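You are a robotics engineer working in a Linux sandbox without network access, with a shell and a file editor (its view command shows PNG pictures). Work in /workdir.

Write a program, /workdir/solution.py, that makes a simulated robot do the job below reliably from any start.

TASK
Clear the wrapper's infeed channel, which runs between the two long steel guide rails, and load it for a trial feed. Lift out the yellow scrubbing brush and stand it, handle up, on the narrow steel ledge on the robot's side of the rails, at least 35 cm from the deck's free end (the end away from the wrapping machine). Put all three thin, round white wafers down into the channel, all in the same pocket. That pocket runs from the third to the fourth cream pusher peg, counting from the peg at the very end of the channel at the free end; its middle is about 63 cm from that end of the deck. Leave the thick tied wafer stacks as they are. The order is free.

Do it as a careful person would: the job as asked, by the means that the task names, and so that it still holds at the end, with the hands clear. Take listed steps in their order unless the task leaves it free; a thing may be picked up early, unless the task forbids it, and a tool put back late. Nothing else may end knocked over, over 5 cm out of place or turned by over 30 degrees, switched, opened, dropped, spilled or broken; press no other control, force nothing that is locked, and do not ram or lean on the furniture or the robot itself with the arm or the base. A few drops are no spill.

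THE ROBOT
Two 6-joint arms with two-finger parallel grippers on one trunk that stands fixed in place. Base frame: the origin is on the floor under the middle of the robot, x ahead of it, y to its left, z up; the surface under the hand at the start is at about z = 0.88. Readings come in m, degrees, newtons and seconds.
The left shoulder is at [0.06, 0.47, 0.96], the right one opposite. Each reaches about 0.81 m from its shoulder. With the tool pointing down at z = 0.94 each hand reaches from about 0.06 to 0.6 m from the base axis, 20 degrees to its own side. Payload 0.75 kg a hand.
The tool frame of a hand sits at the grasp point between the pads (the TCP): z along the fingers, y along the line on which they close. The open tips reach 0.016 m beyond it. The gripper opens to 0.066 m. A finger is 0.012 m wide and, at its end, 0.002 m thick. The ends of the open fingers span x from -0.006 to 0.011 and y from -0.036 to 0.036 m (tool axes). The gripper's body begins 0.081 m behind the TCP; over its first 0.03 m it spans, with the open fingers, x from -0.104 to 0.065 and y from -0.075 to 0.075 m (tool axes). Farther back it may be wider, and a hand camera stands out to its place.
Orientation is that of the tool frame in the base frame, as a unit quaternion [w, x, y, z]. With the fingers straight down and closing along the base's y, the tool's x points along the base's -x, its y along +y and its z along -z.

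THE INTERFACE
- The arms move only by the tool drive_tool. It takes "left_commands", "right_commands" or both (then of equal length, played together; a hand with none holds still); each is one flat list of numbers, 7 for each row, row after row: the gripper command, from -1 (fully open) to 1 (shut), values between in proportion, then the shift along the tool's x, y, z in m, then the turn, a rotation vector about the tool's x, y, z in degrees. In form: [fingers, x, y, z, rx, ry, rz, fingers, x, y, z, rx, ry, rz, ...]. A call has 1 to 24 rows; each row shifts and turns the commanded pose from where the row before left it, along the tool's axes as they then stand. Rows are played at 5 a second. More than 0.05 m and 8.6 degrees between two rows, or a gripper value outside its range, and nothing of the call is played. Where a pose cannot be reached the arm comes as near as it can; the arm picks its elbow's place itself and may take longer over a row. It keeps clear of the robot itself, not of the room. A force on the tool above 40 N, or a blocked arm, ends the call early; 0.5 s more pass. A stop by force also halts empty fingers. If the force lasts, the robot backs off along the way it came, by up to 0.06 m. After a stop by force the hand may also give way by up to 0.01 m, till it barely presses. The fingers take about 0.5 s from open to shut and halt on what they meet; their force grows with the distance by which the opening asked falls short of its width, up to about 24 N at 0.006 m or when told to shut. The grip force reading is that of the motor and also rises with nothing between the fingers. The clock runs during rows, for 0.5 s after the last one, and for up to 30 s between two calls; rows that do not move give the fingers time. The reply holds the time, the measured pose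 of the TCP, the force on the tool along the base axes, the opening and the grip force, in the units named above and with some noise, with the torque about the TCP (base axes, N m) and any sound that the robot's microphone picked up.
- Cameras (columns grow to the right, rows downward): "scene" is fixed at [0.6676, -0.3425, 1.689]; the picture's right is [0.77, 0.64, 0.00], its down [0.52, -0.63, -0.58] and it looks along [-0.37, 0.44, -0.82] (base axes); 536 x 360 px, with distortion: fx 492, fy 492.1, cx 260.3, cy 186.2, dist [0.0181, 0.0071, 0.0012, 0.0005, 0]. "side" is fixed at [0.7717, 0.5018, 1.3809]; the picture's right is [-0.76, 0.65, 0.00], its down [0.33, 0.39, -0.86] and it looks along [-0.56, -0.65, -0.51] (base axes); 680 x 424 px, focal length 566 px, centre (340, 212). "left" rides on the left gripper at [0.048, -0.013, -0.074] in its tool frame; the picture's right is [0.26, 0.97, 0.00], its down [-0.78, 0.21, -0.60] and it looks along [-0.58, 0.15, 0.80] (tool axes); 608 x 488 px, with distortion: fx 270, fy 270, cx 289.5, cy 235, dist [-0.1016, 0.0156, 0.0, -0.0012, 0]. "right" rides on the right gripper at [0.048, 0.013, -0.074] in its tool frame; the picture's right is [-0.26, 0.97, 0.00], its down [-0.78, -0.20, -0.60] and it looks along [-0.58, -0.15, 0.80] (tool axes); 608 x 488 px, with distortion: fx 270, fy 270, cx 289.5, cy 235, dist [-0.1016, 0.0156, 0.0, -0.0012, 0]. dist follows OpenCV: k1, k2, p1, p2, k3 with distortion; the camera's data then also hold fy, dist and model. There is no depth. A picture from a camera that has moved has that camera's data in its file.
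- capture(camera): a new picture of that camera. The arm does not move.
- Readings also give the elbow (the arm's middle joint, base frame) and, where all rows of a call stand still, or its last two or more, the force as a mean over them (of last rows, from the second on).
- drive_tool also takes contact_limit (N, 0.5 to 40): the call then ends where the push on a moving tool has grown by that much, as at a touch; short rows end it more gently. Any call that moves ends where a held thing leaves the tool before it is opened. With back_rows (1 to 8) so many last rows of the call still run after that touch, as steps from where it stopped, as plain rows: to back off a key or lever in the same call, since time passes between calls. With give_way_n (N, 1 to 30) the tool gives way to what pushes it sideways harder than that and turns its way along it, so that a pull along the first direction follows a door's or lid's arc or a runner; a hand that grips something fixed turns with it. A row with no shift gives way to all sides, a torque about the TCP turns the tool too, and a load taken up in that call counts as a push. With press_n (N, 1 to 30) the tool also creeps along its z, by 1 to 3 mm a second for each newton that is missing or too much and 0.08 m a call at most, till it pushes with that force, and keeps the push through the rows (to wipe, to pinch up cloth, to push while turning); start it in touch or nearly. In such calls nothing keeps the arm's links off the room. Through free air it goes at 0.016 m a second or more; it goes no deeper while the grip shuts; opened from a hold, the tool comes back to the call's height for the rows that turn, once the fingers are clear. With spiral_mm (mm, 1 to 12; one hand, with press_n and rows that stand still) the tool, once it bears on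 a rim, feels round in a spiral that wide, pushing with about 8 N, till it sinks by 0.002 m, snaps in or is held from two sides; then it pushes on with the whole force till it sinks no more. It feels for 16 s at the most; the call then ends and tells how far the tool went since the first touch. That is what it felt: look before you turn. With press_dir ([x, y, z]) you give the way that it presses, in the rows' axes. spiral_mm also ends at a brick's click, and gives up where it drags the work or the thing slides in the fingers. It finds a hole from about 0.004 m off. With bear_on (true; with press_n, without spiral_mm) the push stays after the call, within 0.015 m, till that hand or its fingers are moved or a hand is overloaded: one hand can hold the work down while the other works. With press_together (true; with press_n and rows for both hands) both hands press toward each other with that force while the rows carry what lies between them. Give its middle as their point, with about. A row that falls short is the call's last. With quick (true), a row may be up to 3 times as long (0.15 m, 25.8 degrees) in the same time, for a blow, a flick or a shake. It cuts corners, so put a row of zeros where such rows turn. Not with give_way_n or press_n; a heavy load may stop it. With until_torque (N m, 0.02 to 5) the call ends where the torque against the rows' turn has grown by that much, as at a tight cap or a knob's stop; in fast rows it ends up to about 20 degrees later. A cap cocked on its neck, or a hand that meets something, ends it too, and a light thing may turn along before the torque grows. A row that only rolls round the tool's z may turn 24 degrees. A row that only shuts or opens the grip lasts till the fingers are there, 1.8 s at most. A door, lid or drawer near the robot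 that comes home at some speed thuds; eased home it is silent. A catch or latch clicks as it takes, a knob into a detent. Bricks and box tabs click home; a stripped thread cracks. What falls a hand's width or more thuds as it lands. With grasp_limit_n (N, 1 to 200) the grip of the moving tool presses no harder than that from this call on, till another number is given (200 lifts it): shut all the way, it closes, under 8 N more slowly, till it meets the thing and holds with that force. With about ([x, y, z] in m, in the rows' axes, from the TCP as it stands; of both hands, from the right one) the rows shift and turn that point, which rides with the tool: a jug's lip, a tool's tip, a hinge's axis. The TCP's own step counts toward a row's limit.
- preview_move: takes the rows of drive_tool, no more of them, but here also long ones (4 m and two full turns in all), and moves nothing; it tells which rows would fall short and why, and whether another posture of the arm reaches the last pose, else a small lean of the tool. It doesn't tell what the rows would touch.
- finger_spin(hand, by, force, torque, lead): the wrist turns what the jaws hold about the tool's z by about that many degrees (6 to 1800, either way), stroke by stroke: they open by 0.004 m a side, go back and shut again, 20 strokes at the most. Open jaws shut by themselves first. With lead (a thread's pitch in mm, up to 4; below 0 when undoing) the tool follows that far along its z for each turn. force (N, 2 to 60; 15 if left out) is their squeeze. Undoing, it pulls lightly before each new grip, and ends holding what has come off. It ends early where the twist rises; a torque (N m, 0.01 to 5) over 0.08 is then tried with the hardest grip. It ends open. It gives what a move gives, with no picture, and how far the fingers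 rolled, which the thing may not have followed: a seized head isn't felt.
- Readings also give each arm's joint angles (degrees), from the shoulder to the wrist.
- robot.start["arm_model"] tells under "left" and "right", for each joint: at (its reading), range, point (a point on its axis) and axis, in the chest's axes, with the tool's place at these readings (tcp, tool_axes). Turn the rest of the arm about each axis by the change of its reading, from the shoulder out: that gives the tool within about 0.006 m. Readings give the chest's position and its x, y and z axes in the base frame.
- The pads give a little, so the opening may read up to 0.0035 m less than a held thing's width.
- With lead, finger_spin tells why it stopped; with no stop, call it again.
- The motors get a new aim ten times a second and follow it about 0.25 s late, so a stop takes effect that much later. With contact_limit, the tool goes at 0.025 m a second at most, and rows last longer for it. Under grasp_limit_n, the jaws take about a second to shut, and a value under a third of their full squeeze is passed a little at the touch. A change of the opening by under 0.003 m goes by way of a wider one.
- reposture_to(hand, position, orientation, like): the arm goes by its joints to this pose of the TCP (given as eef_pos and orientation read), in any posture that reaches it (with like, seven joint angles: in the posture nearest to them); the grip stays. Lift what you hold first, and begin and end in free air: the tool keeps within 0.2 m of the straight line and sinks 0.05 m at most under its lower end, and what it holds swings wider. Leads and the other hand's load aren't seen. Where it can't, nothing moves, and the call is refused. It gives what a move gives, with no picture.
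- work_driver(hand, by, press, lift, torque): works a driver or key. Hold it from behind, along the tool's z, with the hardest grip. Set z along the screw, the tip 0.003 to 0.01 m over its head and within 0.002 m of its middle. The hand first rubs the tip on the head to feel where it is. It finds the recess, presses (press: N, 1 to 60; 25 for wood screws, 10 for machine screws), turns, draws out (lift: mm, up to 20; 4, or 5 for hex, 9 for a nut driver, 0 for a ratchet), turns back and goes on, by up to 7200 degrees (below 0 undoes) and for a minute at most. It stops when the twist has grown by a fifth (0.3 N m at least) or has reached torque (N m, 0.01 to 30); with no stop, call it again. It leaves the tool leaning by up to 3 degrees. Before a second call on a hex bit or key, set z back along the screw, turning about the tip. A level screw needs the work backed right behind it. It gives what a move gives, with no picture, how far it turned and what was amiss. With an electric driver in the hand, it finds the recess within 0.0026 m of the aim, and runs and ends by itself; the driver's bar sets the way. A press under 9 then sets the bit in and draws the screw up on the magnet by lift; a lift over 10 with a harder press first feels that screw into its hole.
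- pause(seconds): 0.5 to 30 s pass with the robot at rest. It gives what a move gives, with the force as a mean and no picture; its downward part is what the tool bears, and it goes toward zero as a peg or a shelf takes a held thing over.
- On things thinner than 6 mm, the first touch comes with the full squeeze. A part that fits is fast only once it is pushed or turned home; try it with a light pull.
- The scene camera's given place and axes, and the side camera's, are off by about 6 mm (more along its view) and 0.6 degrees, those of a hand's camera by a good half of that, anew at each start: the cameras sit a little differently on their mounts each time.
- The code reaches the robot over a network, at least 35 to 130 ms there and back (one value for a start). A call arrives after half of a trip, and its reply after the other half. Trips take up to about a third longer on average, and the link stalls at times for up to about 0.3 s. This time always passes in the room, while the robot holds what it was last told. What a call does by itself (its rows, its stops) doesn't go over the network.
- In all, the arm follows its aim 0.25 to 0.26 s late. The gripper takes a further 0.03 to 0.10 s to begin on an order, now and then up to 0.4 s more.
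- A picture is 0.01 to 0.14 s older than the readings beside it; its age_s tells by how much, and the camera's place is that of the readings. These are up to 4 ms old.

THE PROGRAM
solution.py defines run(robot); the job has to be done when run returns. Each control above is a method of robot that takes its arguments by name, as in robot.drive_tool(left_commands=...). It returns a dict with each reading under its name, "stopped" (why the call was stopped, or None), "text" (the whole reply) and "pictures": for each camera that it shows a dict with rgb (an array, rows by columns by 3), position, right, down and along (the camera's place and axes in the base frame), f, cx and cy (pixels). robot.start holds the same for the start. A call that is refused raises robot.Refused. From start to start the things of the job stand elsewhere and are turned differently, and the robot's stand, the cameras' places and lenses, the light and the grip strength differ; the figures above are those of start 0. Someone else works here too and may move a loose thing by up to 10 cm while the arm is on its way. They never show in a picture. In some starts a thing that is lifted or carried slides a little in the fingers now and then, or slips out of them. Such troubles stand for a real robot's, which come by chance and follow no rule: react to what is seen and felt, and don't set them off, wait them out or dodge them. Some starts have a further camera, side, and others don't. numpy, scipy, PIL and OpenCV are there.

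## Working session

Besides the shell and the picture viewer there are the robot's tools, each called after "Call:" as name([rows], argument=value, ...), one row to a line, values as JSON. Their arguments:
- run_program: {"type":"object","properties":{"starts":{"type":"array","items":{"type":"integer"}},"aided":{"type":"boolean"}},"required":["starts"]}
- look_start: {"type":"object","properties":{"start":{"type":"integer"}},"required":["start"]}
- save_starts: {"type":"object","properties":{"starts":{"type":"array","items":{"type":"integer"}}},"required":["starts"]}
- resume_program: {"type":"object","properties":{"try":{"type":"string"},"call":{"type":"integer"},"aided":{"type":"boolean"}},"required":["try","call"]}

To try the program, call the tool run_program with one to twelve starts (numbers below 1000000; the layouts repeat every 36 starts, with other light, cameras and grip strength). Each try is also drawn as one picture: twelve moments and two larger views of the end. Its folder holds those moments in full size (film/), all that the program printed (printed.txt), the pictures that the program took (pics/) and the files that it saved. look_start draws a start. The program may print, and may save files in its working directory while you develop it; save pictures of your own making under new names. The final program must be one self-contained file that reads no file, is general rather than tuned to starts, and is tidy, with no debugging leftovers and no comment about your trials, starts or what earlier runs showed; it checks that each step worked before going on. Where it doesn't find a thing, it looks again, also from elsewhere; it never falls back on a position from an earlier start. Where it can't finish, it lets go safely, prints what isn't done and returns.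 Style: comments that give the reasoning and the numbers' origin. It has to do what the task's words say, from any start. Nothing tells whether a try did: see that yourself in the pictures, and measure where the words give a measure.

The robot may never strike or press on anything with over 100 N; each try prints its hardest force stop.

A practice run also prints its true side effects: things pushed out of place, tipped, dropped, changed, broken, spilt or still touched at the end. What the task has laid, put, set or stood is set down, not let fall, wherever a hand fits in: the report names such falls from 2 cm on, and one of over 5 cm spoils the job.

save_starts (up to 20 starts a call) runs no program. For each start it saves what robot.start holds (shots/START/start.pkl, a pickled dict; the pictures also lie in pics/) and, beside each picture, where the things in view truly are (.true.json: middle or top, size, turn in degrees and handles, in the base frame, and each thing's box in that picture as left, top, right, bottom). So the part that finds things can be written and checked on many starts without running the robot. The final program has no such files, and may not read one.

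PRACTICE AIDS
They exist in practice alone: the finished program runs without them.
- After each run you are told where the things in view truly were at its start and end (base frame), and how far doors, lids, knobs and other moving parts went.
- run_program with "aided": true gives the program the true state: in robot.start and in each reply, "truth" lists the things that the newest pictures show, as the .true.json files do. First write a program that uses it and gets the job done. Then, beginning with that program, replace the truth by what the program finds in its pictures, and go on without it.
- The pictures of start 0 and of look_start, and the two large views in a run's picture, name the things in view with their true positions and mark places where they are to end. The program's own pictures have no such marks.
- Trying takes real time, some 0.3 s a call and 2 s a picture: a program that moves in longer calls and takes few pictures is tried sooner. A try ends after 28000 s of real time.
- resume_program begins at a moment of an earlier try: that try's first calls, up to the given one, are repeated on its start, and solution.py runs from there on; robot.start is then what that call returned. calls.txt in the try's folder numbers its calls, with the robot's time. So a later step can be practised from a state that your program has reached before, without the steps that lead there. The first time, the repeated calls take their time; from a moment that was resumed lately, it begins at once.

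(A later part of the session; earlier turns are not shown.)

```bash
cd /workdir; wc -l src/*.py; cat src/p1.py src/p2.py
```

```text
  223 src/p1.py
  218 src/p2.py
  160 src/p3.py
  252 src/p4.py
   67 src/p5.py
  244 src/p6.py
  190 src/p7.py
  361 src/p8.py
   68 src/p9.py
 1783 total
"""Clear the wrapper's infeed channel and load one pocket with three wafers.

The wafers (74 mm) are wider than the jaws open (66 mm), so each is slid to
the deck's edge with a fingertip, pinched by the part that overhangs and laid
into the channel at a slant. The joint readings are some degrees off, so the
hand cameras first calibrate both arms against the wafers and the deck's lines.

Units are metres and degrees. Lower-case x, y, z are base axes. X is x less the
channel's centre line, Y is y less the middle of the pocket that is to be loaded.
"""
import functools
import itertools

import cv2
import numpy as np
from scipy.ndimage import gaussian_filter1d, map_coordinates, maximum_filter1d
from scipy.optimize import least_squares
from scipy.spatial.transform import Rotation

# The machine's build. The robot stands square to it, so only the centre line
# and the place of the pocket along it have to be found.
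DECK = 0.88             # top of the deck, which is also the channel's floor
RAIL_TOP = 0.925        # top of the rails and of the pegs
EDGE = -0.275           # X of the deck's edge on the robot's side
RAIL_FOOT = -0.11       # X where the ledge meets the near rail
WALL = 0.04             # half the channel's width
FREE_END = -0.628       # Y of the deck's free end (the task's "about 63 cm")
PEG_PITCH = 0.215
PEGS = (np.arange(5) - 2.5) * PEG_PITCH   # Y of the first five; Y = 0 is between 3rd and 4th

# The loose things.
WAFER_R = 0.037
WAFER_T = 0.004
BRUSH_MIDDLE = 0.042    # heights above the bristle tips: its middle,
BRUSH_HANDLE = 0.075    # the axis of its handle
BRUSH_TOP = 0.087       # and its top

# The arms, from robot.start["arm_model"]; its third joint is a dummy and is left out.
SHOULDER = np.array([0.06, 0.47, 0.96])
UPPER_ARM = np.array([0.06, 0.0, 0.30])
FOREARM = 0.30
HAND = 0.1997           # wrist centre to TCP
TIP = 0.016             # TCP to fingertips
OPENING = 0.066
# Inside the joints' ranges, and clear of the straight elbow and the straight
# wrist, where a small step of the tool needs a large one of the joints.
Q_LOW = np.array([-120.0, -95.0, 27.0, -165.0, 15.0, -168.0])
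Q_HIGH = np.array([120.0, 66.0, 152.0, 165.0, 120.0, 168.0])
PARK = np.array([0.0, -20.0, 80.0, 0.0, 100.0, 0.0])    # hand high, before its own shoulder

UP = np.array([0.0, 0.0, 1.0])


class Setback(Exception):
    """A step did not go as meant; the job is to be looked over and taken up again."""


# --------------------------------------------------------------------------
# Geometry
# --------------------------------------------------------------------------

def unit(v):
    v = np.asarray(v, float)
    return v / np.linalg.norm(v)


def turn(axis, degrees):
    """Rotation matrix (or a stack of them) about axis 0, 1 or 2."""
    a = np.radians(degrees)
    i, j = (axis + 1) % 3, (axis + 2) % 3
    R = np.zeros(np.shape(a) + (3, 3))
    R[..., axis, axis] = 1.0
    R[..., i, i] = R[..., j, j] = np.cos(a)
    R[..., j, i] = np.sin(a)
    R[..., i, j] = -R[..., j, i]
    return R


def rotvec(R):
    return Rotation.from_matrix(R).as_rotvec(degrees=True)


def matrix(vector):
    return Rotation.from_rotvec(vector, degrees=True).as_matrix()


def aim(heading, pitch):
    """Unit vector with this heading from the x axis, pitched down from the level."""
    h, p = np.radians([heading, pitch])
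    return np.array([np.cos(h) * np.cos(p), np.sin(h) * np.cos(p), -np.sin(p)])


def frame(z, y):
    """Tool orientation with the fingers along z, closing as nearly along y as may be."""
    z = unit(z)
    y = unit(np.asarray(y, float) - z * (z @ y))
    return np.column_stack([np.cross(y, z), y, z])


def ring(count):
    a = np.arange(count) * 2 * np.pi / count
    return np.column_stack([np.cos(a), np.sin(a)])


def at_height(xy, z):
    xy = np.asarray(xy, float)[..., :2]
    return np.concatenate([xy, np.broadcast_to(z, xy.shape[:-1])[..., None]], axis=-1)


def subdivide(points, step):
    """The polyline, with points added so that none is farther than step from the next."""
    points = np.asarray(points, float)
    out = [points[0]]
        out.extend(np.linspace(a, b, int(np.ceil(np.linalg.norm(b - a) / step)) + 1)[1:])
    return np.array(out)


def links(side, q):
    """Shoulder, elbow, wrist centre and tool axes; side is +1 for left, -1 for right."""
    q = np.moveaxis(np.asarray(q, float), -1, 0)
    upper = turn(2, -side * q[0]) @ turn(1, q[1])
    fore = upper @ turn(1, q[2])
    R = fore @ turn(2, -side * q[3]) @ turn(1, q[4]) @ turn(2, -side * q[5])
    shoulder = SHOULDER * [1, side, 1]
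    elbow = shoulder + upper @ UPPER_ARM
    return shoulder, elbow, elbow + fore[..., 2] * FOREARM, R


def forward(side, q):
    _, _, wrist, R = links(side, q)
    return wrist + R[..., 2] * HAND, R


def inverse(side, p, R):
    """Joints for a tool pose, elbow up and wrist bent the usual way; None beyond reach."""
    w = p - R[:, 2] * HAND - SHOULDER * [1, side, 1]
    upper = np.linalg.norm(UPPER_ARM)
    crank = np.arctan2(UPPER_ARM[0], UPPER_ARM[2])
    cosine = (w @ w - upper ** 2 - FOREARM ** 2) / (2 * upper * FOREARM)
    if abs(cosine) >= 1:
        return None
    bend = np.arccos(cosine)
    lean = (np.arctan2(np.hypot(w[0], w[1]), w[2])
            - np.arctan2(FOREARM * np.sin(bend), upper + FOREARM * np.cos(bend)))
    swing, q1, q2 = np.degrees([np.arctan2(w[1], w[0]), lean - crank, bend + crank])
    M = (turn(2, swing) @ turn(1, q1 + q2)).T @ R
    q3, q4, q5 = np.degrees([np.arctan2(M[1, 2], M[0, 2]), np.arccos(np.clip(M[2, 2], -1, 1)),
                             np.arctan2(M[2, 1], -M[2, 0])])
    return np.array([-side * swing, q1, q2, -side * q3, q4, -side * q5])


def levers(q):
    """How hard the arm's weight turns shoulder and elbow, as level lever arms in m."""
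    q = np.radians(q)
    pitch = q[..., 1] + q[..., 2]
    hand = np.cos(pitch) * np.cos(q[..., 3]) * np.sin(q[..., 4]) + np.sin(pitch) * np.cos(q[..., 4])
    out = np.zeros(q.shape)
    # The hand's mass sits 0.07 m from the wrist; 1.5 adds the upper arm's own weight.
    out[..., 2] = FOREARM * np.sin(pitch) + 0.07 * hand
    out[..., 1] = out[..., 2] + 1.5 * (UPPER_ARM[0] * np.cos(q[..., 1]) + UPPER_ARM[2] * np.sin(q[..., 1]))
    return out


# --------------------------------------------------------------------------
# Clearance between an arm and the room
# --------------------------------------------------------------------------

def box_skin(low, high, step):
    """Points on the surface of a box."""
    axes = [np.linspace(a, b, int(np.ceil((b - a) / step)) + 1) for a, b in zip(low, high)]
    points = np.stack(np.meshgrid(*axes), -1).reshape(-1, 3)
    return points[(np.isclose(points, low) | np.isclose(points, high)).any(axis=1)]


def finger_skin():
    """Points on the finger on the tool's +y side when shut: a wedge that grows toward its root."""
    points = []
    for z in np.linspace(TIP, -0.08, 13):
        thick = np.interp(z, [-0.06, -0.035, -0.025, TIP], [0.042, 0.036, 0.022, 0.002])
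        half = np.interp(z, [-0.06, TIP], [0.02, 0.007])
        points += [[x, y, z] for x in np.linspace(-half, half, 4) for y in (0.0, thick)]
    return np.array(points)


FINGER = finger_skin()
# The finger slide, the housing on one side of it, the camera on the other, and the wrist.
BODY = np.vstack([box_skin([-0.04, -0.075, -0.125], [0.04, 0.075, -0.081], 0.022),
                  box_skin([-0.104, -0.035, -0.15], [-0.04, 0.035, -0.081], 0.025),
                  box_skin([0.03, -0.035, -0.11], [0.066, 0.035, -0.068], 0.025),
                  box_skin([-0.04, -0.04, -0.22], [0.04, 0.04, -0.125], 0.04)])


def hand_skin(width):
    finger = FINGER + [0, width / 2, 0]
    return np.vstack([finger, finger * [1, -1, 1], BODY])


def box_gap(points, boxes):
    """Least distance from the points to boxes given as (low, high); below 0 inside one."""
    d = np.maximum(boxes[:, 0] - points[:, None], points[:, None] - boxes[:, 1])
    return float((np.linalg.norm(np.maximum(d, 0), axis=2) + np.minimum(d.max(axis=2), 0)).min())


def machine_boxes(cx, y0):
    """What stands fixed, and the tied stacks, which must not be touched."""
    boxes = [[[EDGE, FREE_END, 0.80], [0.30, 1.2, DECK]],
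             [[RAIL_FOOT, -0.57, DECK], [-WALL, 1.2, RAIL_TOP]],
             [[WALL, -0.57, DECK], [-RAIL_FOOT, 1.2, RAIL_TOP]],
             [[-0.16, -0.47, DECK], [RAIL_FOOT, -0.41, 0.90]],      # the near rail's bracket
             [[RAIL_FOOT, 0.12, RAIL_TOP], [-0.085, 0.15, 0.931]],  # a crumb on that rail
             [[-WALL, 0.33, DECK], [WALL, 1.2, 0.96]],              # stacks in the channel,
             [[-0.26, 0.60, DECK], [RAIL_FOOT, 1.2, 0.96]],         # on the ledge
             [[0.13, -0.50, DECK], [0.30, 1.2, 0.96]],              # and beyond the far rail
             [[EDGE, 0.95, DECK], [0.30, 2.0, 1.5]]]                # the wrapping machine
    boxes += [[[-0.006, y - 0.006, DECK], [0.006, y + 0.006, RAIL_TOP]] for y in PEGS]
    stand = [[[-0.4, -0.62, 0.0], [0.175, 0.62, 0.833]]]            # the robot's own base plate
    return np.vstack([np.array(boxes) + [cx, y0, 0], stand])


# Until the machine is found, everything up to the height of the brush counts as solid.
UNKNOWN_ROOM = np.array([[[0.2, -2.0, 0.0], [2.0, 2.0, DECK + BRUSH_TOP]],
                         [[-0.4, -0.62, 0.0], [0.2, 0.62, 0.833]]])


# --------------------------------------------------------------------------
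# One arm
# --------------------------------------------------------------------------

# Calibration of an arm: offsets of the six joints (degrees), their flex under
# the arm's weight (degrees per m of lever), the camera's turn (degrees) and
# shift (m) on its mount, and the shoulder's shift (m). SPREAD is how far each is
# expected to stray: the task gives 2 to 6 degrees for the tool, mostly in the rolls.
OFFSET, FLEX, CAM_TURN, CAM_SHIFT, BASE = slice(0, 6), slice(6, 8), slice(8, 11), slice(11, 14), slice(14, 17)
SPREAD = np.array([1, 1, 1, 3, 1.5, 3, 1, 1, 0.4, 0.4, 0.4] + [0.0008] * 3 + [0.008, 0.004, 0.003])

# The soft joints rest short of their aim: by the sag (degrees per m of lever),
# and against the way they last moved by friction, which grows with the load.
SAG = np.array([0, -2.5, -1.7, 0, 0, 0])
FRICTION = np.array([0.19, 0.45, 0.0, 0.25, 0.25, 0.19])
LOAD_FRICTION = np.array([0, 1.25, 1.6, 0, 0, 0])


class Arm:
    """Moves one arm along joint paths, in terms of where the tool truly is."""

    def __init__(self, robot, name):
        self.robot, self.name = robot, name
        self.side = 1 if name == "left" else -1
        self.cal = np.zeros(len(SPREAD))
        self.cal_prior = np.zeros(len(SPREAD))
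        self.grip = -1.0
        self.load = None            # points on the thing in hand, in tool axes
        self.parted_at = None       # where the last such thing left the hand
        self.white_level = 0.0
        self.read(robot.start)
        self.resync()
        # The camera's nominal place and axes in the tool frame.
        picture = robot.start["pictures"][name]
        R = Rotation.from_quat(np.roll(robot.start[name + "_orientation"], -1)).as_matrix()
        self.eye = R.T @ (np.asarray(picture["position"]) - robot.start[name + "_eef_pos"])
        self.eye_axes = R.T @ picture_axes(picture)

    def read(self, reply):
        self.q = np.delete(reply[self.name + "_joint angles"], 2)
        self.width = reply[self.name + "_grip_width"]

    def resync(self):
        """After a stop the robot's aim is where the arm stands."""
        self.target = self.q.copy()
        self.sent = self.q + SAG * levers(self.q)
        self.way = np.zeros(6)
        self.bias = np.zeros(6)

    def error(self, q, cal):
        """True joint angles less their readings."""
        return cal[OFFSET] + levers(q) * np.r_[0, cal[FLEX], 0, 0, 0]

    def pose(self, q=None, cal=None):
        """True tool pose at these readings (by default the present ones)."""
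        q = self.q if q is None else q
        cal = self.cal if cal is None else cal
        p, R = forward(self.side, q + self.error(q, cal))
        return p + cal[BASE], R

    def solve(self, p, R):
        """Readings at which the tool truly has this pose, or None."""
        q = inverse(self.side, np.asarray(p) - self.cal[BASE], R)
        if q is None or np.any(q < Q_LOW) or np.any(q > Q_HIGH):
            return None
        return q - self.error(q - self.cal[OFFSET], self.cal)

    def solve_all(self, poses):
        """Joint path through the poses; None if one is out of reach or a joint would wrap round."""
        path = []
        for p, R in poses:
            q = self.solve(p, R)
            if q is None or (path and np.abs(q - path[-1]).max() > 90):
                return None
            path.append(q)
        return path

    def gap(self, q, skin, boxes):
        """Clearance of the hand (skin, in tool axes) and the forearm from the boxes."""
        p, R = self.pose(q)
        _, elbow, wrist, _ = links(self.side, q)
        return min(box_gap(p + skin @ R.T, boxes), box_gap(np.linspace(elbow, wrist, 6), boxes) - 0.045)

    def steps(self, a, b, shift, angle):
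        """Joint steps from a (left out) to b that each move the tool by no more than this."""
        for n in itertools.count(1):
            path = np.linspace(a, b, n + 1)
            p, R = forward(self.side, path)
            turns = rotvec(R[:-1].transpose(0, 2, 1) @ R[1:])
            if (np.linalg.norm(np.diff(p, axis=0), axis=1).max() < shift
                    and np.linalg.norm(turns, axis=1).max() < angle):
                return list(path[1:])

    def overshoot(self, q):
        """The aim at which the joints come to rest at q."""
        lever = levers(q)
        return q + SAG * lever + self.bias + self.way * (FRICTION + LOAD_FRICTION * np.abs(lever))

    def follow(self, path, grip=None, rest=1, touching=False):
        """Drive through joint targets, aiming past them by sag and friction.

        The grip changes evenly on the way. In free air what is left of the miss
        is learnt; when touching, the miss is the push and is left alone.
        """
        before, sent = self.q, [self.sent]
        grips = np.linspace(self.grip, self.grip if grip is None else grip, len(path) + 1)[1:]
        rows = []
        for q, self.grip in zip(path, grips):
            way, self.way = self.way, np.clip(self.way + (q - self.target) * 10, -1, 1)
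            # A joint that turns back stands still till its slack is taken up, and the tool
            # would dip by centimetres meanwhile; so the slack is taken up first.
            turns_back = np.abs(self.way - way)[1:3].max() > 1 and np.abs(q - self.target)[1:3].max() > 1.5
            for stage in [self.target] * int(turns_back) + [q]:
                for step in self.steps(sent[-1], self.overshoot(stage), 0.049, 8.5):    # a row's limits
                    (p0, R0), (p1, R1) = forward(self.side, sent[-1]), forward(self.side, step)
                    rows.append([self.grip, *(R0.T @ (p1 - p0)), *rotvec(R0.T @ R1)])
                    sent.append(step)
            self.target = q
        rows += [[self.grip, 0, 0, 0, 0, 0, 0]] * rest
        for first in range(0, len(rows), 24):
            commands = [float(v) for row in rows[first:first + 24] for v in row]
            try:
                reply = self.robot.drive_tool(**{self.name + "_commands": commands})
            except self.robot.Refused as refusal:
                self.target = self.q.copy()
                raise Setback(f"the {self.name} arm refused a move: {refusal}") from refusal
            self.read(reply)
            self.sent = sent[min(first + 24, len(sent) - 1)]
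            if reply["stopped"]:
                self.resync()
                raise Setback(f"the {self.name} arm {reply['stopped']}")
        if not touching:
            miss = self.target - self.q
            if np.abs(miss).max() > 8:
                self.target = self.q.copy()
                raise Setback(f"the {self.name} arm fell short of its aim")
            self.bias += 0.5 * miss * ((np.abs(self.q - before) > 0.25) & (np.abs(self.way) > 0.99))

    def line(self, p, R=None, step=0.02, **how):
        """Straight move of the tool from its present aim, by step a row."""
        p0, R0 = self.pose(self.target)
        swing = np.zeros(3) if R is None else rotvec(R0.T @ R)
        n = int(max(1, np.ceil(np.linalg.norm(p - p0) / step), np.ceil(np.linalg.norm(swing) / 6)))
        path = self.solve_all([(p0 + (p - p0) * t, R0 @ matrix(swing * t)) for t in np.arange(1, n + 1) / n])
        if path is None:
            raise Setback(f"the {self.name} arm cannot reach that far")
        self.follow(path, **how)

    def settle(self, tolerance=0.0015):
        """Nudge the first three joints till the tool is at its aim."""
        for _ in range(3):
            p = self.pose()[0]
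            miss = self.pose(self.target)[0] - p
            if np.linalg.norm(miss) < tolerance:
                return
            slopes = (self.pose(self.q + np.eye(6)[:3])[0] - p).T
            # Damped by 1 mm a degree: along a stretched arm a small miss would take a large turn.
            nudge = np.r_[np.linalg.solve(slopes.T @ slopes + 1e-6 * np.eye(3), slopes.T @ miss), 0, 0, 0]
            nudge[np.abs(nudge) < 0.08] = 0
            self.bias += self.sent - self.overshoot(self.target) + 0.9 * nudge
            self.way = np.where(nudge, np.sign(nudge), self.way)
            self.follow([self.target], touching=True)

    def set_grip(self, grip, touching=False, rows=1):
        self.follow([self.target] * rows, grip=grip, rest=3, touching=touching)

    def let_go(self, grip):
        """Open slowly, so that what is held settles rather than drops; and note where that was."""
        if self.load is not None:
            p, R = self.pose()
            self.parted_at, self.load = p + R @ self.load.mean(axis=0), None
        self.set_grip(grip, touching=True, rows=8)

    def touch_down(self, farthest):
        """Sink by small steps till the hand lags because its load is borne; then ease the push."""
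        def lag():
            return self.pose()[0][2] - self.pose(self.target)[0][2]

        free = lag()
        for _ in range(round(farthest / 0.004)):
            self.line(self.pose(self.target)[0] - UP * 0.004, step=0.002, touching=True)
            if lag() > free + 0.006:        # friction alone holds it back by up to 4 mm
                self.line(self.pose()[0] - UP * 0.004, touching=True)
                break

    def lower(self, boxes):
        """Go straight down till the load, or else the hand, meets what is beneath."""
        p, R = self.pose(self.target)
        points, drop = p + np.vstack([hand_skin(self.width), self.load]) @ R.T, 0.0
        while drop < 0.12 and box_gap(points - UP * drop, boxes) > 0:
            drop += 0.003
        self.line(p - UP * drop, step=0.005, touching=True)

    def withdraw(self, boxes):
        """Draw the hand 6 cm up and back, by the straight way that leaves most room."""
        p, R = self.pose(self.target)
        skin, options = hand_skin(self.width), []
        for back, near, length in itertools.product((0.5, 0, 1.5, 4), (0, 0.5, 1.5), (0.06, 0.035)):
            shift = unit(UP - R[:, 2] * back + unit(SHOULDER * [1, self.side, 1] - p) * near) * length
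            path = self.solve_all([(p + shift * t, R) for t in (0.15, 0.3, 0.6, 1.0)])
            if path is not None:
                room = sum(min(self.gap(q, skin, boxes), 0.02) for q in path) + length - 0.004 * near
                options.append((-round(room, 3), len(options), shift))
        if options:
            self.line(p + min(options)[2], step=0.012)

    def travel(self, q, boxes, grip=None):
        """Go to q by the joints with an empty hand, arching over whatever is in the way."""
        skin = hand_skin(OPENING)
        wanted = min(0.03, self.gap(self.target, skin, boxes) - 0.004, self.gap(q, skin, boxes) - 0.004)
        for arch in (0, 6, 12, 20, 30, 45):
            path = np.array([self.target] + self.steps(self.target, q, 0.035, 7.5))
            path[:, 1] -= arch * np.sin(np.linspace(0, np.pi, len(path)))
            if all(self.gap(step, skin, boxes) >= wanted for step in path[1:]):
                return self.follow(path[1:], grip=grip)
        raise Setback(f"the {self.name} arm has no free way")
```

```bash
cd /workdir; cat src/p3.py src/p4.py
```

```text
# --------------------------------------------------------------------------
# Pictures
# --------------------------------------------------------------------------

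# Where the left hand's own fingers stand in its picture, open and shut, in
# pixels; the right hand's picture is the mirror image.
OPEN_FINGERS = [[(0, 168), (212, 140), (222, 175), (100, 450), (60, 488), (0, 488)],
                [(360, 200), (385, 185), (530, 285), (608, 290), (608, 488), (395, 488)]]
SHUT_FINGERS = [[(295, 170), (385, 232), (500, 238), (550, 288), (608, 400), (608, 488), (0, 488),
                 (0, 420), (55, 355), (70, 268), (122, 203), (235, 205)]]
# Outline of an open finger's end as its camera sees it, in tool axes.
FINGER_OUTLINE = np.array([[0.0126, 0.0475, -0.0076], [0.009, 0.033, 0.0164],
                           [-0.0012, 0.0329, 0.0164], [-0.0158, 0.0369, -0.0246]])
# The middle of the part of the picture that the fingers leave free, in tool axes (left hand).
FREE_AXIS = np.array([-0.2, 0.06, 0.98])


def picture_axes(picture):
    return np.column_stack([picture["right"], picture["down"], picture["along"]])


def sample(image, uv):
    """Values of a one-channel image at pixels uv; NaN outside it."""
    return map_coordinates(image, [uv[..., 1], uv[..., 0]], order=1, cval=np.nan)


class View:
    """One picture. That of a hand camera takes its pose from the arm's latest calibration."""

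    def __init__(self, picture, arm=None):
        self.arm = arm
        rgb = np.asarray(picture["rgb"], np.uint8)
        self.K = np.array([[picture["f"], 0, picture["cx"]],
                           [0, picture.get("fy", picture["f"]), picture["cy"]], [0, 0, 1]], float)
        self.dist = np.asarray(picture.get("dist", np.zeros(5)), float)
        self.eye, self.axes = np.asarray(picture["position"], float), picture_axes(picture)
        self.rgb = rgb
        hidden = np.zeros(rgb.shape[:2], np.uint8)
        if arm is not None:
            R = self.axes @ arm.eye_axes.T
            self.q = inverse(arm.side, self.eye - R @ arm.eye, R)
            for outline in OPEN_FINGERS if arm.width > OPENING / 2 else SHUT_FINGERS:
                cv2.fillPoly(hidden, [np.array(outline, np.int32)], 1)
            if arm.side < 0:
                hidden = hidden[:, np.clip(579 - np.arange(hidden.shape[1]), 0, None)]
            # A mount that is some millimetres off moves the fingers by this many pixels.
            hidden = cv2.dilate(np.ascontiguousarray(hidden), np.ones((29, 29), np.uint8))
            self.refresh()
        # The weakest colour channel tells white from both steel and yellow. Cameras differ
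        # in brightness, so it is scaled to the brightest that this camera has shown.
        white = rgb.min(axis=2)
        level = max(np.percentile(white, 99.7), 50.0)
        if arm is not None:
            level = arm.white_level = max(level, 0.9 * arm.white_level)
        self.white = np.where(hidden, np.nan, white / level).astype(np.float32)
        # Yellow has red and green alike and little blue: +1 on the brush, -1 off it. The
        # brush's dimmer mirror images in the rails come out near 0.
        red, green, blue = np.moveaxis(rgb / level, 2, 0)
        yellow = np.clip((green - blue - np.maximum(red - 1.35 * green, 0) - 0.2) / 0.08, -1, 1)
        yellow[red < 0.9 * green] = -1
        # What is nearly black may be a finger in front of it, and so says nothing.
        self.yellow = np.where(hidden | (rgb.max(axis=2) < 0.3 * level), 0, yellow).astype(np.float32)

    def yellow_rays(self):
        """Directions (camera's axes) and yellowness of every third pixel of every third row."""
        rows, columns = np.nonzero(self.yellow[::3, ::3])
        xy = cv2.undistortPoints(3.0 * np.column_stack([columns, rows])[:, None], self.K, self.dist)[:, 0]
        rays = at_height(xy, 1.0).astype(np.float32)
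        return rays / np.linalg.norm(rays, axis=1, keepdims=True), self.yellow[3 * rows, 3 * columns]

    def refresh(self):
        self.eye, self.axes = camera_pose(self.arm, self.q, self.arm.cal)

    def pixels(self, directions):
        """Pixels of directions in the camera's axes; far outside for those beside or behind it."""
        depth = np.maximum(directions[..., 2], 1e-6)
        x, y = directions[..., 0] / depth, directions[..., 1] / depth
        k1, k2, p1, p2, k3 = self.dist
        r2 = np.minimum(x * x + y * y, 4.0)
        radial = 1 + r2 * (k1 + r2 * (k2 + r2 * k3))
        u = x * radial + 2 * p1 * x * y + p2 * (r2 + 2 * x * x)
        v = y * radial + 2 * p2 * x * y + p1 * (r2 + 2 * y * y)
        uv = np.stack([u, v], -1) * np.diag(self.K)[:2] + self.K[:2, 2]
        return np.where(r2[..., None] < 4.0, uv, -10.0)

    def directions(self, points):
        return (points - self.eye) @ self.axes

    def look_up(self, image, points):
        """Values of one of this view's images at points of the room; NaN where not in view."""
        return sample(image, self.pixels(self.directions(points)))

    def on_plane(self, directions, z):
        """Where directions in the camera's axes meet the level plane at height z."""
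        rays = directions @ self.axes.T
        return self.eye + rays * ((z - self.eye[2]) / rays[..., 2])[..., None]

    def steepness(self, points):
        """Sine of the angle at which the camera looks down on the points."""
        d = self.eye - points
        return d[..., 2] / np.linalg.norm(d, axis=-1)


def camera_pose(arm, q, cal):
    p, R = arm.pose(q, cal)
    return p + R @ (arm.eye + cal[CAM_SHIFT]), R @ arm.eye_axes @ matrix(cal[CAM_TURN])


def grid(x_range, y_range, step, z):
    x, y = np.meshgrid(np.arange(*x_range, step), np.arange(*y_range, step), indexing="ij")
    return np.stack([x, y, np.full(x.shape, z)], -1)


def viewpoints(arm, target, distance, tilts):
    """Arm postures that show the target past the fingers: (joints, camera's place, tool axes)."""
    free = frame(FREE_AXIS * [1, arm.side, 1], [0, 1.0, 0])
    for tilt, heading, roll in itertools.product(tilts, range(0, 360, 30), range(0, 360, 30)):
        sight = aim(heading, 90 - tilt)
        R = frame(sight, aim(roll, 0)) @ free.T
        eye = target - sight * distance
        q = arm.solve(eye - R @ arm.eye, R)
        if q is not None and abs(q[3]) < 110 and q[4] > 30:
            yield q, eye, R


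def fit_mount(view):
    """Shift of a hand camera on its mount, from where its open fingers show in the picture."""
    arm = view.arm
    points, along = [], []
    for mirror in ([1, 1, 1], [1, -1, 1]):
        for a, b, count in zip(FINGER_OUTLINE, FINGER_OUTLINE[1:], (8, 3, 10)):
            for t in np.linspace(0.15, 0.85, count):
                points.append((a + (b - a) * t) * mirror)
                along.append((b - a) * mirror * mirror[1])
    points = np.array(points)

    def shown(p):
        return view.pixels((p - arm.eye) @ arm.eye_axes)

    tangent = shown(points + 0.01 * np.array(along)) - shown(points)
    outward = tangent[:, ::-1] * [-1, 1] / np.linalg.norm(tangent, axis=1, keepdims=True)
    # The fingers are nearly black, so their edge is best seen in the log of the brightness.
    image = cv2.GaussianBlur(np.log(view.rgb.max(axis=2) + 10.0), (0, 0), 0.8)
    shifts = np.array(list(itertools.product(np.arange(-0.012, 0.0121, 0.001), repeat=3)))
    uv = shown(points - shifts[:, None])
    contrast = sample(image, uv + 2.5 * outward) - sample(image, uv - 2.5 * outward)
    shift = shifts[np.nan_to_num(np.clip(contrast, -0.3, 0.6)).mean(axis=1).argmax()]
    reach = np.arange(-4, 4.1, 0.5)
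    for _ in range(2):
        uv = shown(points - shift)
        profile = sample(image, uv[:, None] + outward[:, None] * reach[:, None])
        rise = np.nan_to_num(profile[:, 2:] - profile[:, :-2])
        edge, sharp = uv + outward * reach[1:-1][rise.argmax(axis=1), None], rise.max(axis=1) > 0.15
        shift = least_squares(
            lambda t: np.r_[((shown(points - t) - edge) * outward).sum(axis=1) * sharp, t / 0.003],
            shift, loss="soft_l1", x_scale=1e-3).x
    return shift


# --------------------------------------------------------------------------
# Finding wafers and lines
# --------------------------------------------------------------------------

RIM = DECK + 0.003      # height of a lying wafer's outline as seen from above
WHITE = 0.72            # a wafer is at least this bright, on the scale of View.white


def fit_disc(view, centre, z, share):
    """Centre of the wafer near centre, from its outline; None if none shows there.

    Lamps mirrored in the steel are as white as a wafer, but their edge is soft
    and not round, so a sharp round rim is asked for over this share of the way round.
    """
    spokes = ring(48)
    radii = np.arange(0.022, 0.0521, 0.0005)
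    spot = at_height(centre, z)
    pixel = np.linalg.norm(view.eye - spot) / view.K[0, 0]
    for _ in range(2):
        profile = view.look_up(view.white, at_height(centre + spokes[:, None] * radii[:, None], z))
        # How much darker it gets within about two pixels, along each spoke.
        sigma = max(0.7 * pixel, 0.0006) / 0.0005
        drop = np.nan_to_num(-gaussian_filter1d(profile, sigma, axis=1, order=1) * sigma * 2.5)
        drop[~(np.roll(profile, int(2.5 * sigma), axis=1) > WHITE)] = 0
        sharp = drop.max(axis=1) > 0.06
        if sharp.mean() < share:
            return None
        rim = (centre + spokes * radii[drop.argmax(axis=1), None])[sharp]
        fit = least_squares(lambda c: (np.linalg.norm(rim - c[:2], axis=1) - c[2]) * 1000,
                            np.r_[centre, WAFER_R], loss="cauchy", x_scale=1e-3)
        centre, radius = fit.x[:2], fit.x[2]
    on_rim = np.sum(np.abs(fit.fun) < 1.2 + 500 * pixel) / len(spokes)
    face = view.look_up(view.white, at_height(centre + np.vstack([ring(16) * r for r in (0.01, 0.02, 0.028)]), z))
    face = face[np.isfinite(face)]
    # Tied stacks are white too, but striped, so the face has to be even.
    if on_rim < share or abs(radius - WAFER_R) > 0.0045 or np.mean(face > WHITE) < 0.9:
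        return None
    return centre


def find_discs(view, x_range, z=RIM, share=0.55):
    """Centres of all wafers that lie flat with their outline at height z, within x_range."""
    step = 0.002
    pad = 22                # cells round the centres' range, for the rims
    points = grid(x_range + np.array([-pad, pad]) * step, view.eye[1] + np.array([-0.54, 0.54]), step, z)
    plane = view.look_up(view.white, points)
    plane[view.steepness(points) < 0.5] = np.nan
    points = points[pad:-pad, pad:-pad]
    rows, columns = points.shape[:2]
    score = np.zeros((rows, columns), np.float32)
    for spoke in ring(20):
        # Bright just inside a wafer's rim and darker just outside it.
        inner, outer = (plane[i:i + rows, j:j + columns]
                        for i, j in np.round(pad + np.outer([0.031, 0.043], spoke) / step).astype(int))
        score += np.nan_to_num(np.clip((inner - outer) / 0.1, -1, 1)) * (inner > WHITE) / 20
    score = cv2.GaussianBlur(score, (0, 0), 1.5)
    centres = []
    while score.max() > share - 0.15:
        peak = points[np.unravel_index(score.argmax(), score.shape)][:2]
        score[np.linalg.norm(points[..., :2] - peak, axis=-1) < 0.04] = 0
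        centre = fit_disc(view, peak, z, share)
        if centre is not None and all(np.linalg.norm(centre - other) > 0.02 for other in centres):
            centres.append(centre)
    return centres


def rises(view, xs, ys):
    """How sharply the deck plane gets brighter toward +x: a row over xs for each stretch about ys.

    The deck's edge and the rail's foot both show as such a rise: from the floor to
    the steel, and from the dark mirror image of the rail to the rail itself.
    """
    x, y, dy = np.meshgrid(xs, ys, np.linspace(-0.015, 0.015, 13), indexing="ij")
    points = np.stack([x, y + dy, np.full(x.shape, DECK)], -1)
    profile = np.log(view.look_up(view.white, points).mean(axis=2).T + 0.1)
    middle = points[len(xs) // 2, :, 6]
    profile[view.steepness(middle) < 0.55] = np.nan
    pixel = np.median(np.linalg.norm(middle - view.eye, axis=1)) / view.K[0, 0]
    sigma = max(0.6 * pixel, 0.0005) / (xs[1] - xs[0])
    return np.nan_to_num(gaussian_filter1d(profile, sigma, axis=1, order=1) * sigma * 2.5)


def shows_line(view, cx, X):
    """From the robot's side the deck's front hides its edge; from beyond, the rail hides its foot."""
    return view.eye[0] > cx + EDGE - 0.03 if X == EDGE else view.eye[0] < cx + RAIL_FOOT - 0.03


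def find_line(view, cx, X, gate, ys=None):
    """Points on the line at X, one for each stretch of it that shows within gate of its expected place."""
    ys = view.eye[1] + np.arange(-0.3, 0.31, 0.04) if ys is None else np.asarray(ys)
    xs = cx + X + np.arange(-gate - 0.005, gate + 0.005, 0.00025)
    rise = rises(view, xs, ys)
    best = rise.argmax(axis=1)
    good = (rise.max(axis=1) > 0.1) & (np.abs(xs[best] - cx - X) < gate) & shows_line(view, cx, X)
    return at_height(np.column_stack([xs[best], ys])[good], DECK)


def find_centre_line(views, rough):
    """cx, as the place where most stretches show both lines at their known distance."""
    step = 0.001
    xs = rough + np.arange(-0.40, 0.0, step)
    candidates = rough + np.arange(-0.1, 0.1, step)
    score = np.zeros(len(candidates))
    for view in views:
        rise = rises(view, xs, view.eye[1] + np.arange(-0.3, 0.31, 0.04))
        votes = maximum_filter1d(np.clip(rise, 0, 0.25), 7, axis=1).sum(axis=0)
        for X in (EDGE, RAIL_FOOT):
            score += np.interp(candidates + X, xs, votes)
    return candidates[gaussian_filter1d(score, 2).argmax()]


def find_pocket(views, cx):
    """y of the pocket's middle, and whether both the pegs and the deck's free end bear it out.

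    The pegs give the place to within whole pitches; the free end gives the count.
    """
    ys = np.arange(-1.15, 0.9, 0.001)
    pegs, ends, lines = np.zeros(len(ys)), np.zeros(len(ys)), []
    for view in views:
        # A peg's top is a bright spot on the centre line, darker 9 mm to either side.
        x, y = np.meshgrid(cx + np.linspace(-0.002, 0.002, 5), ys, indexing="ij")
        points = np.stack([x, y, np.full(x.shape, RAIL_TOP - 0.007)], -1)
        line = gaussian_filter1d(view.look_up(view.white, points).mean(axis=0), 1.5)
        spot = np.nan_to_num(line - np.maximum(np.roll(line, 9), np.roll(line, -9)))
        pegs += np.clip(spot / 0.2, 0, 1) * (view.steepness(points[0]) > 0.55)
        # The free end is a straight step from the floor up to brighter steel, across the ledge.
        x, y = np.meshgrid(cx + np.linspace(-0.26, -0.16, 15), ys, indexing="ij")
        points = np.stack([x, y, np.full(x.shape, DECK)], -1)
        strip = np.log(view.look_up(view.white, points) + 0.1)
        step = np.nan_to_num(np.roll(strip, -4, axis=1) - np.roll(strip, 4, axis=1))
        ends += np.clip(np.median(step, axis=0) / 0.12, 0, 1) * (view.steepness(points[7]) > 0.55)
        lines += [p[1] for X in (EDGE, RAIL_FOOT) for p in find_line(view, cx, X, 0.003)]
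    pegs, ends = (gaussian_filter1d(maximum_filter1d(np.minimum(votes, 2), 7), 2) for votes in (pegs, ends))
    candidates = np.arange(-0.45, 0.5, 0.001)
    comb = sum(np.interp(candidates + Y, ys, pegs) for Y in PEGS)
    end = np.interp(candidates + FREE_END, ys, ends)
    # Mirror images make steps too, but the deck's long lines run on past those.
    beyond = np.searchsorted(np.sort(lines), candidates + FREE_END - 0.03)
    best = np.argmax(comb + 2 * end - 0.3 * beyond)
    return candidates[best], comb[best] > 1.5 and end[best] > 0.5


# --------------------------------------------------------------------------
# Finding the brush
# --------------------------------------------------------------------------

# The brush's yellow parts: x runs toward its pointed end, z up from the bristle tips.
# The back is a plate (half its width along x), the handle a tube about this line.
BRUSH_OUTLINE = np.array([(-0.081, 0.0175), (-0.073, 0.0235), (0.04, 0.031), (0.063, 0.022), (0.081, 0.003)])
BRUSH_TUBE = subdivide([[-0.062, 0, 0.045], [-0.062, 0, 0.065], [-0.054, 0, BRUSH_HANDLE],
                        [0.034, 0, BRUSH_HANDLE], [0.045, 0, 0.065], [0.045, 0, 0.045]], 0.007)
BRUSH_BACK = box_skin([-0.082, -0.032, 0.0], [0.082, 0.032, 0.037], 0.017)      # bristles and back
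BRUSH_ARCH = box_skin([-0.075, -0.012, 0.037], [0.058, 0.012, BRUSH_TOP], 0.03)


def brush_overlap(view, p, R):
    """Yellow pixels less other pixels within the brush's outline, were it at this pose; and their count."""
    rays, values = view.yellow_rays
    eye, to_brush = (view.eye - p) @ R, (view.axes.T @ R).astype(np.float32)

    def meets(rays, centres, radius):
        d = np.atleast_2d(centres) - eye
        return (rays @ (to_brush @ d.T).astype(np.float32)
                > np.sqrt(np.maximum((d * d).sum(axis=1) - radius ** 2, 0))).any(axis=1)

    near = meets(rays, UP * BRUSH_MIDDLE, 0.085) | (np.linalg.norm(eye) < 0.15)
    rays, values = rays[near], values[near]
    inside = meets(rays, BRUSH_TUBE, 0.012)
    rays = rays @ to_brush
    for z in (0.031, 0.036):
        reach = (z - eye[2]) / np.where(rays[:, 2], rays[:, 2], 1e-9)
        x, y = (eye[:2] + rays[:, :2] * reach[:, None]).T
        inside |= (reach > 0) & (np.abs(y) < np.interp(x, *BRUSH_OUTLINE.T, left=0, right=0))
    return 9 * float(values[inside].sum()), 9 * int(inside.sum())


def yellow_patch(view):
    """Points, at the brush's height, of the largest yellow patch about the machine."""
    step = 0.004
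    points = grid((0.15, 0.95), (-0.9, 0.9), step, DECK + BRUSH_MIDDLE + 0.008)
    mask = (view.look_up(view.yellow, points) > 0.3) & (view.steepness(points) > 0.35)
    mask = cv2.morphologyEx(mask.astype(np.uint8), cv2.MORPH_CLOSE, np.ones((3, 3), np.uint8))
    count, labels, stats, _ = cv2.connectedComponentsWithStats(mask)
    # The brush covers about 0.01 square metres; allow for a part hidden and for a slanted view.
    sizes = [area if 0.003 < area * step ** 2 < 0.04 else 0 for area in stats[1:, cv2.CC_STAT_AREA]]
    return points[labels == 1 + np.argmax(sizes)] if count > 1 and max(sizes) else None


def climb(score, x, steps, halvings=3):
    """Pattern search for the highest score."""
    best, steps = score(x), np.array(steps, float)
    for _ in range(halvings + 1):
        better = True
        while better:
            better = False
            for move in np.vstack([np.diag(steps), -np.diag(steps)]):
                if move.any() and (value := score(x + move)) > best:
                    x, best, better = x + move, value, True
        steps /= 2
    return x, best


def brush_pose(x):
    """Pose from (x, y, z of its middle, heading, roll about its length, pitch)."""
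    R = turn(2, x[3]) @ turn(1, x[5]) @ turn(0, x[4])
    return x[:3] - R[:, 2] * BRUSH_MIDDLE, R


def fit_brush(views, any_pose=False):
    """Pose of the brush that best explains the yellow in the views, and how well (0 to 1).

    It is taken to stand at deck height unless any_pose is set, which needs views from two sides.
    """
    patches = [patch for patch in map(yellow_patch, views) if patch is not None]
    if not patches:
        return None, None, 0.0
    patch = max(patches, key=len)[:, :2]
    middle = patch.mean(axis=0)
    length = np.linalg.svd(patch - middle, full_matrices=False)[2][0]
    heading = np.degrees(np.arctan2(length[1], length[0]))

    def score(x):
        return sum(brush_overlap(view, *brush_pose(x))[0] for view in views)

    steps = [0.008, 0.008, 0.008 * any_pose, 8, 16 * any_pose, 8 * any_pose]
    x, best = max((climb(score, np.r_[middle, DECK + BRUSH_MIDDLE, heading + flip, roll, 0], steps)
                   for flip in (0, 180) for roll in ((0, 80, -80, 180) if any_pose else (0,))), key=lambda r: r[1])
    p, R = brush_pose(x)
    return p, R, best / max(1, sum(brush_overlap(view, p, R)[1] for view in views))


def fit_held_brush(view, hold):
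    """The brush's pose in the tool's axes, found afresh from hold, the one it had last.

    Between the pads the handle can only slide, roll about itself and swing about the closing line.
    """
    tool_p, tool_R = view.arm.pose(view.q)

    def pose(x):
        R = turn(1, x[3]) @ hold[1] @ turn(0, x[2])
        return hold[0] + (hold[1] - R)[:, 2] * BRUSH_HANDLE + [x[0], 0, x[1]], R

    def score(x):
        p, R = pose(x)
        match, _ = brush_overlap(view, tool_p + tool_R @ p, tool_R @ R)
        # Seen so close, a slide along the handle hardly shows; a pixel or two of width must pay for it.
        return match - 1e5 * abs(x[:2] @ hold[1][[0, 2], 0])

    fits = [climb(score, np.array([0, 0, roll, 0.0]), [0.004, 0.004, 8, 6], 2) for roll in (0, -20, 20)]
    return pose(max(fits, key=lambda fit: fit[1])[0])
```

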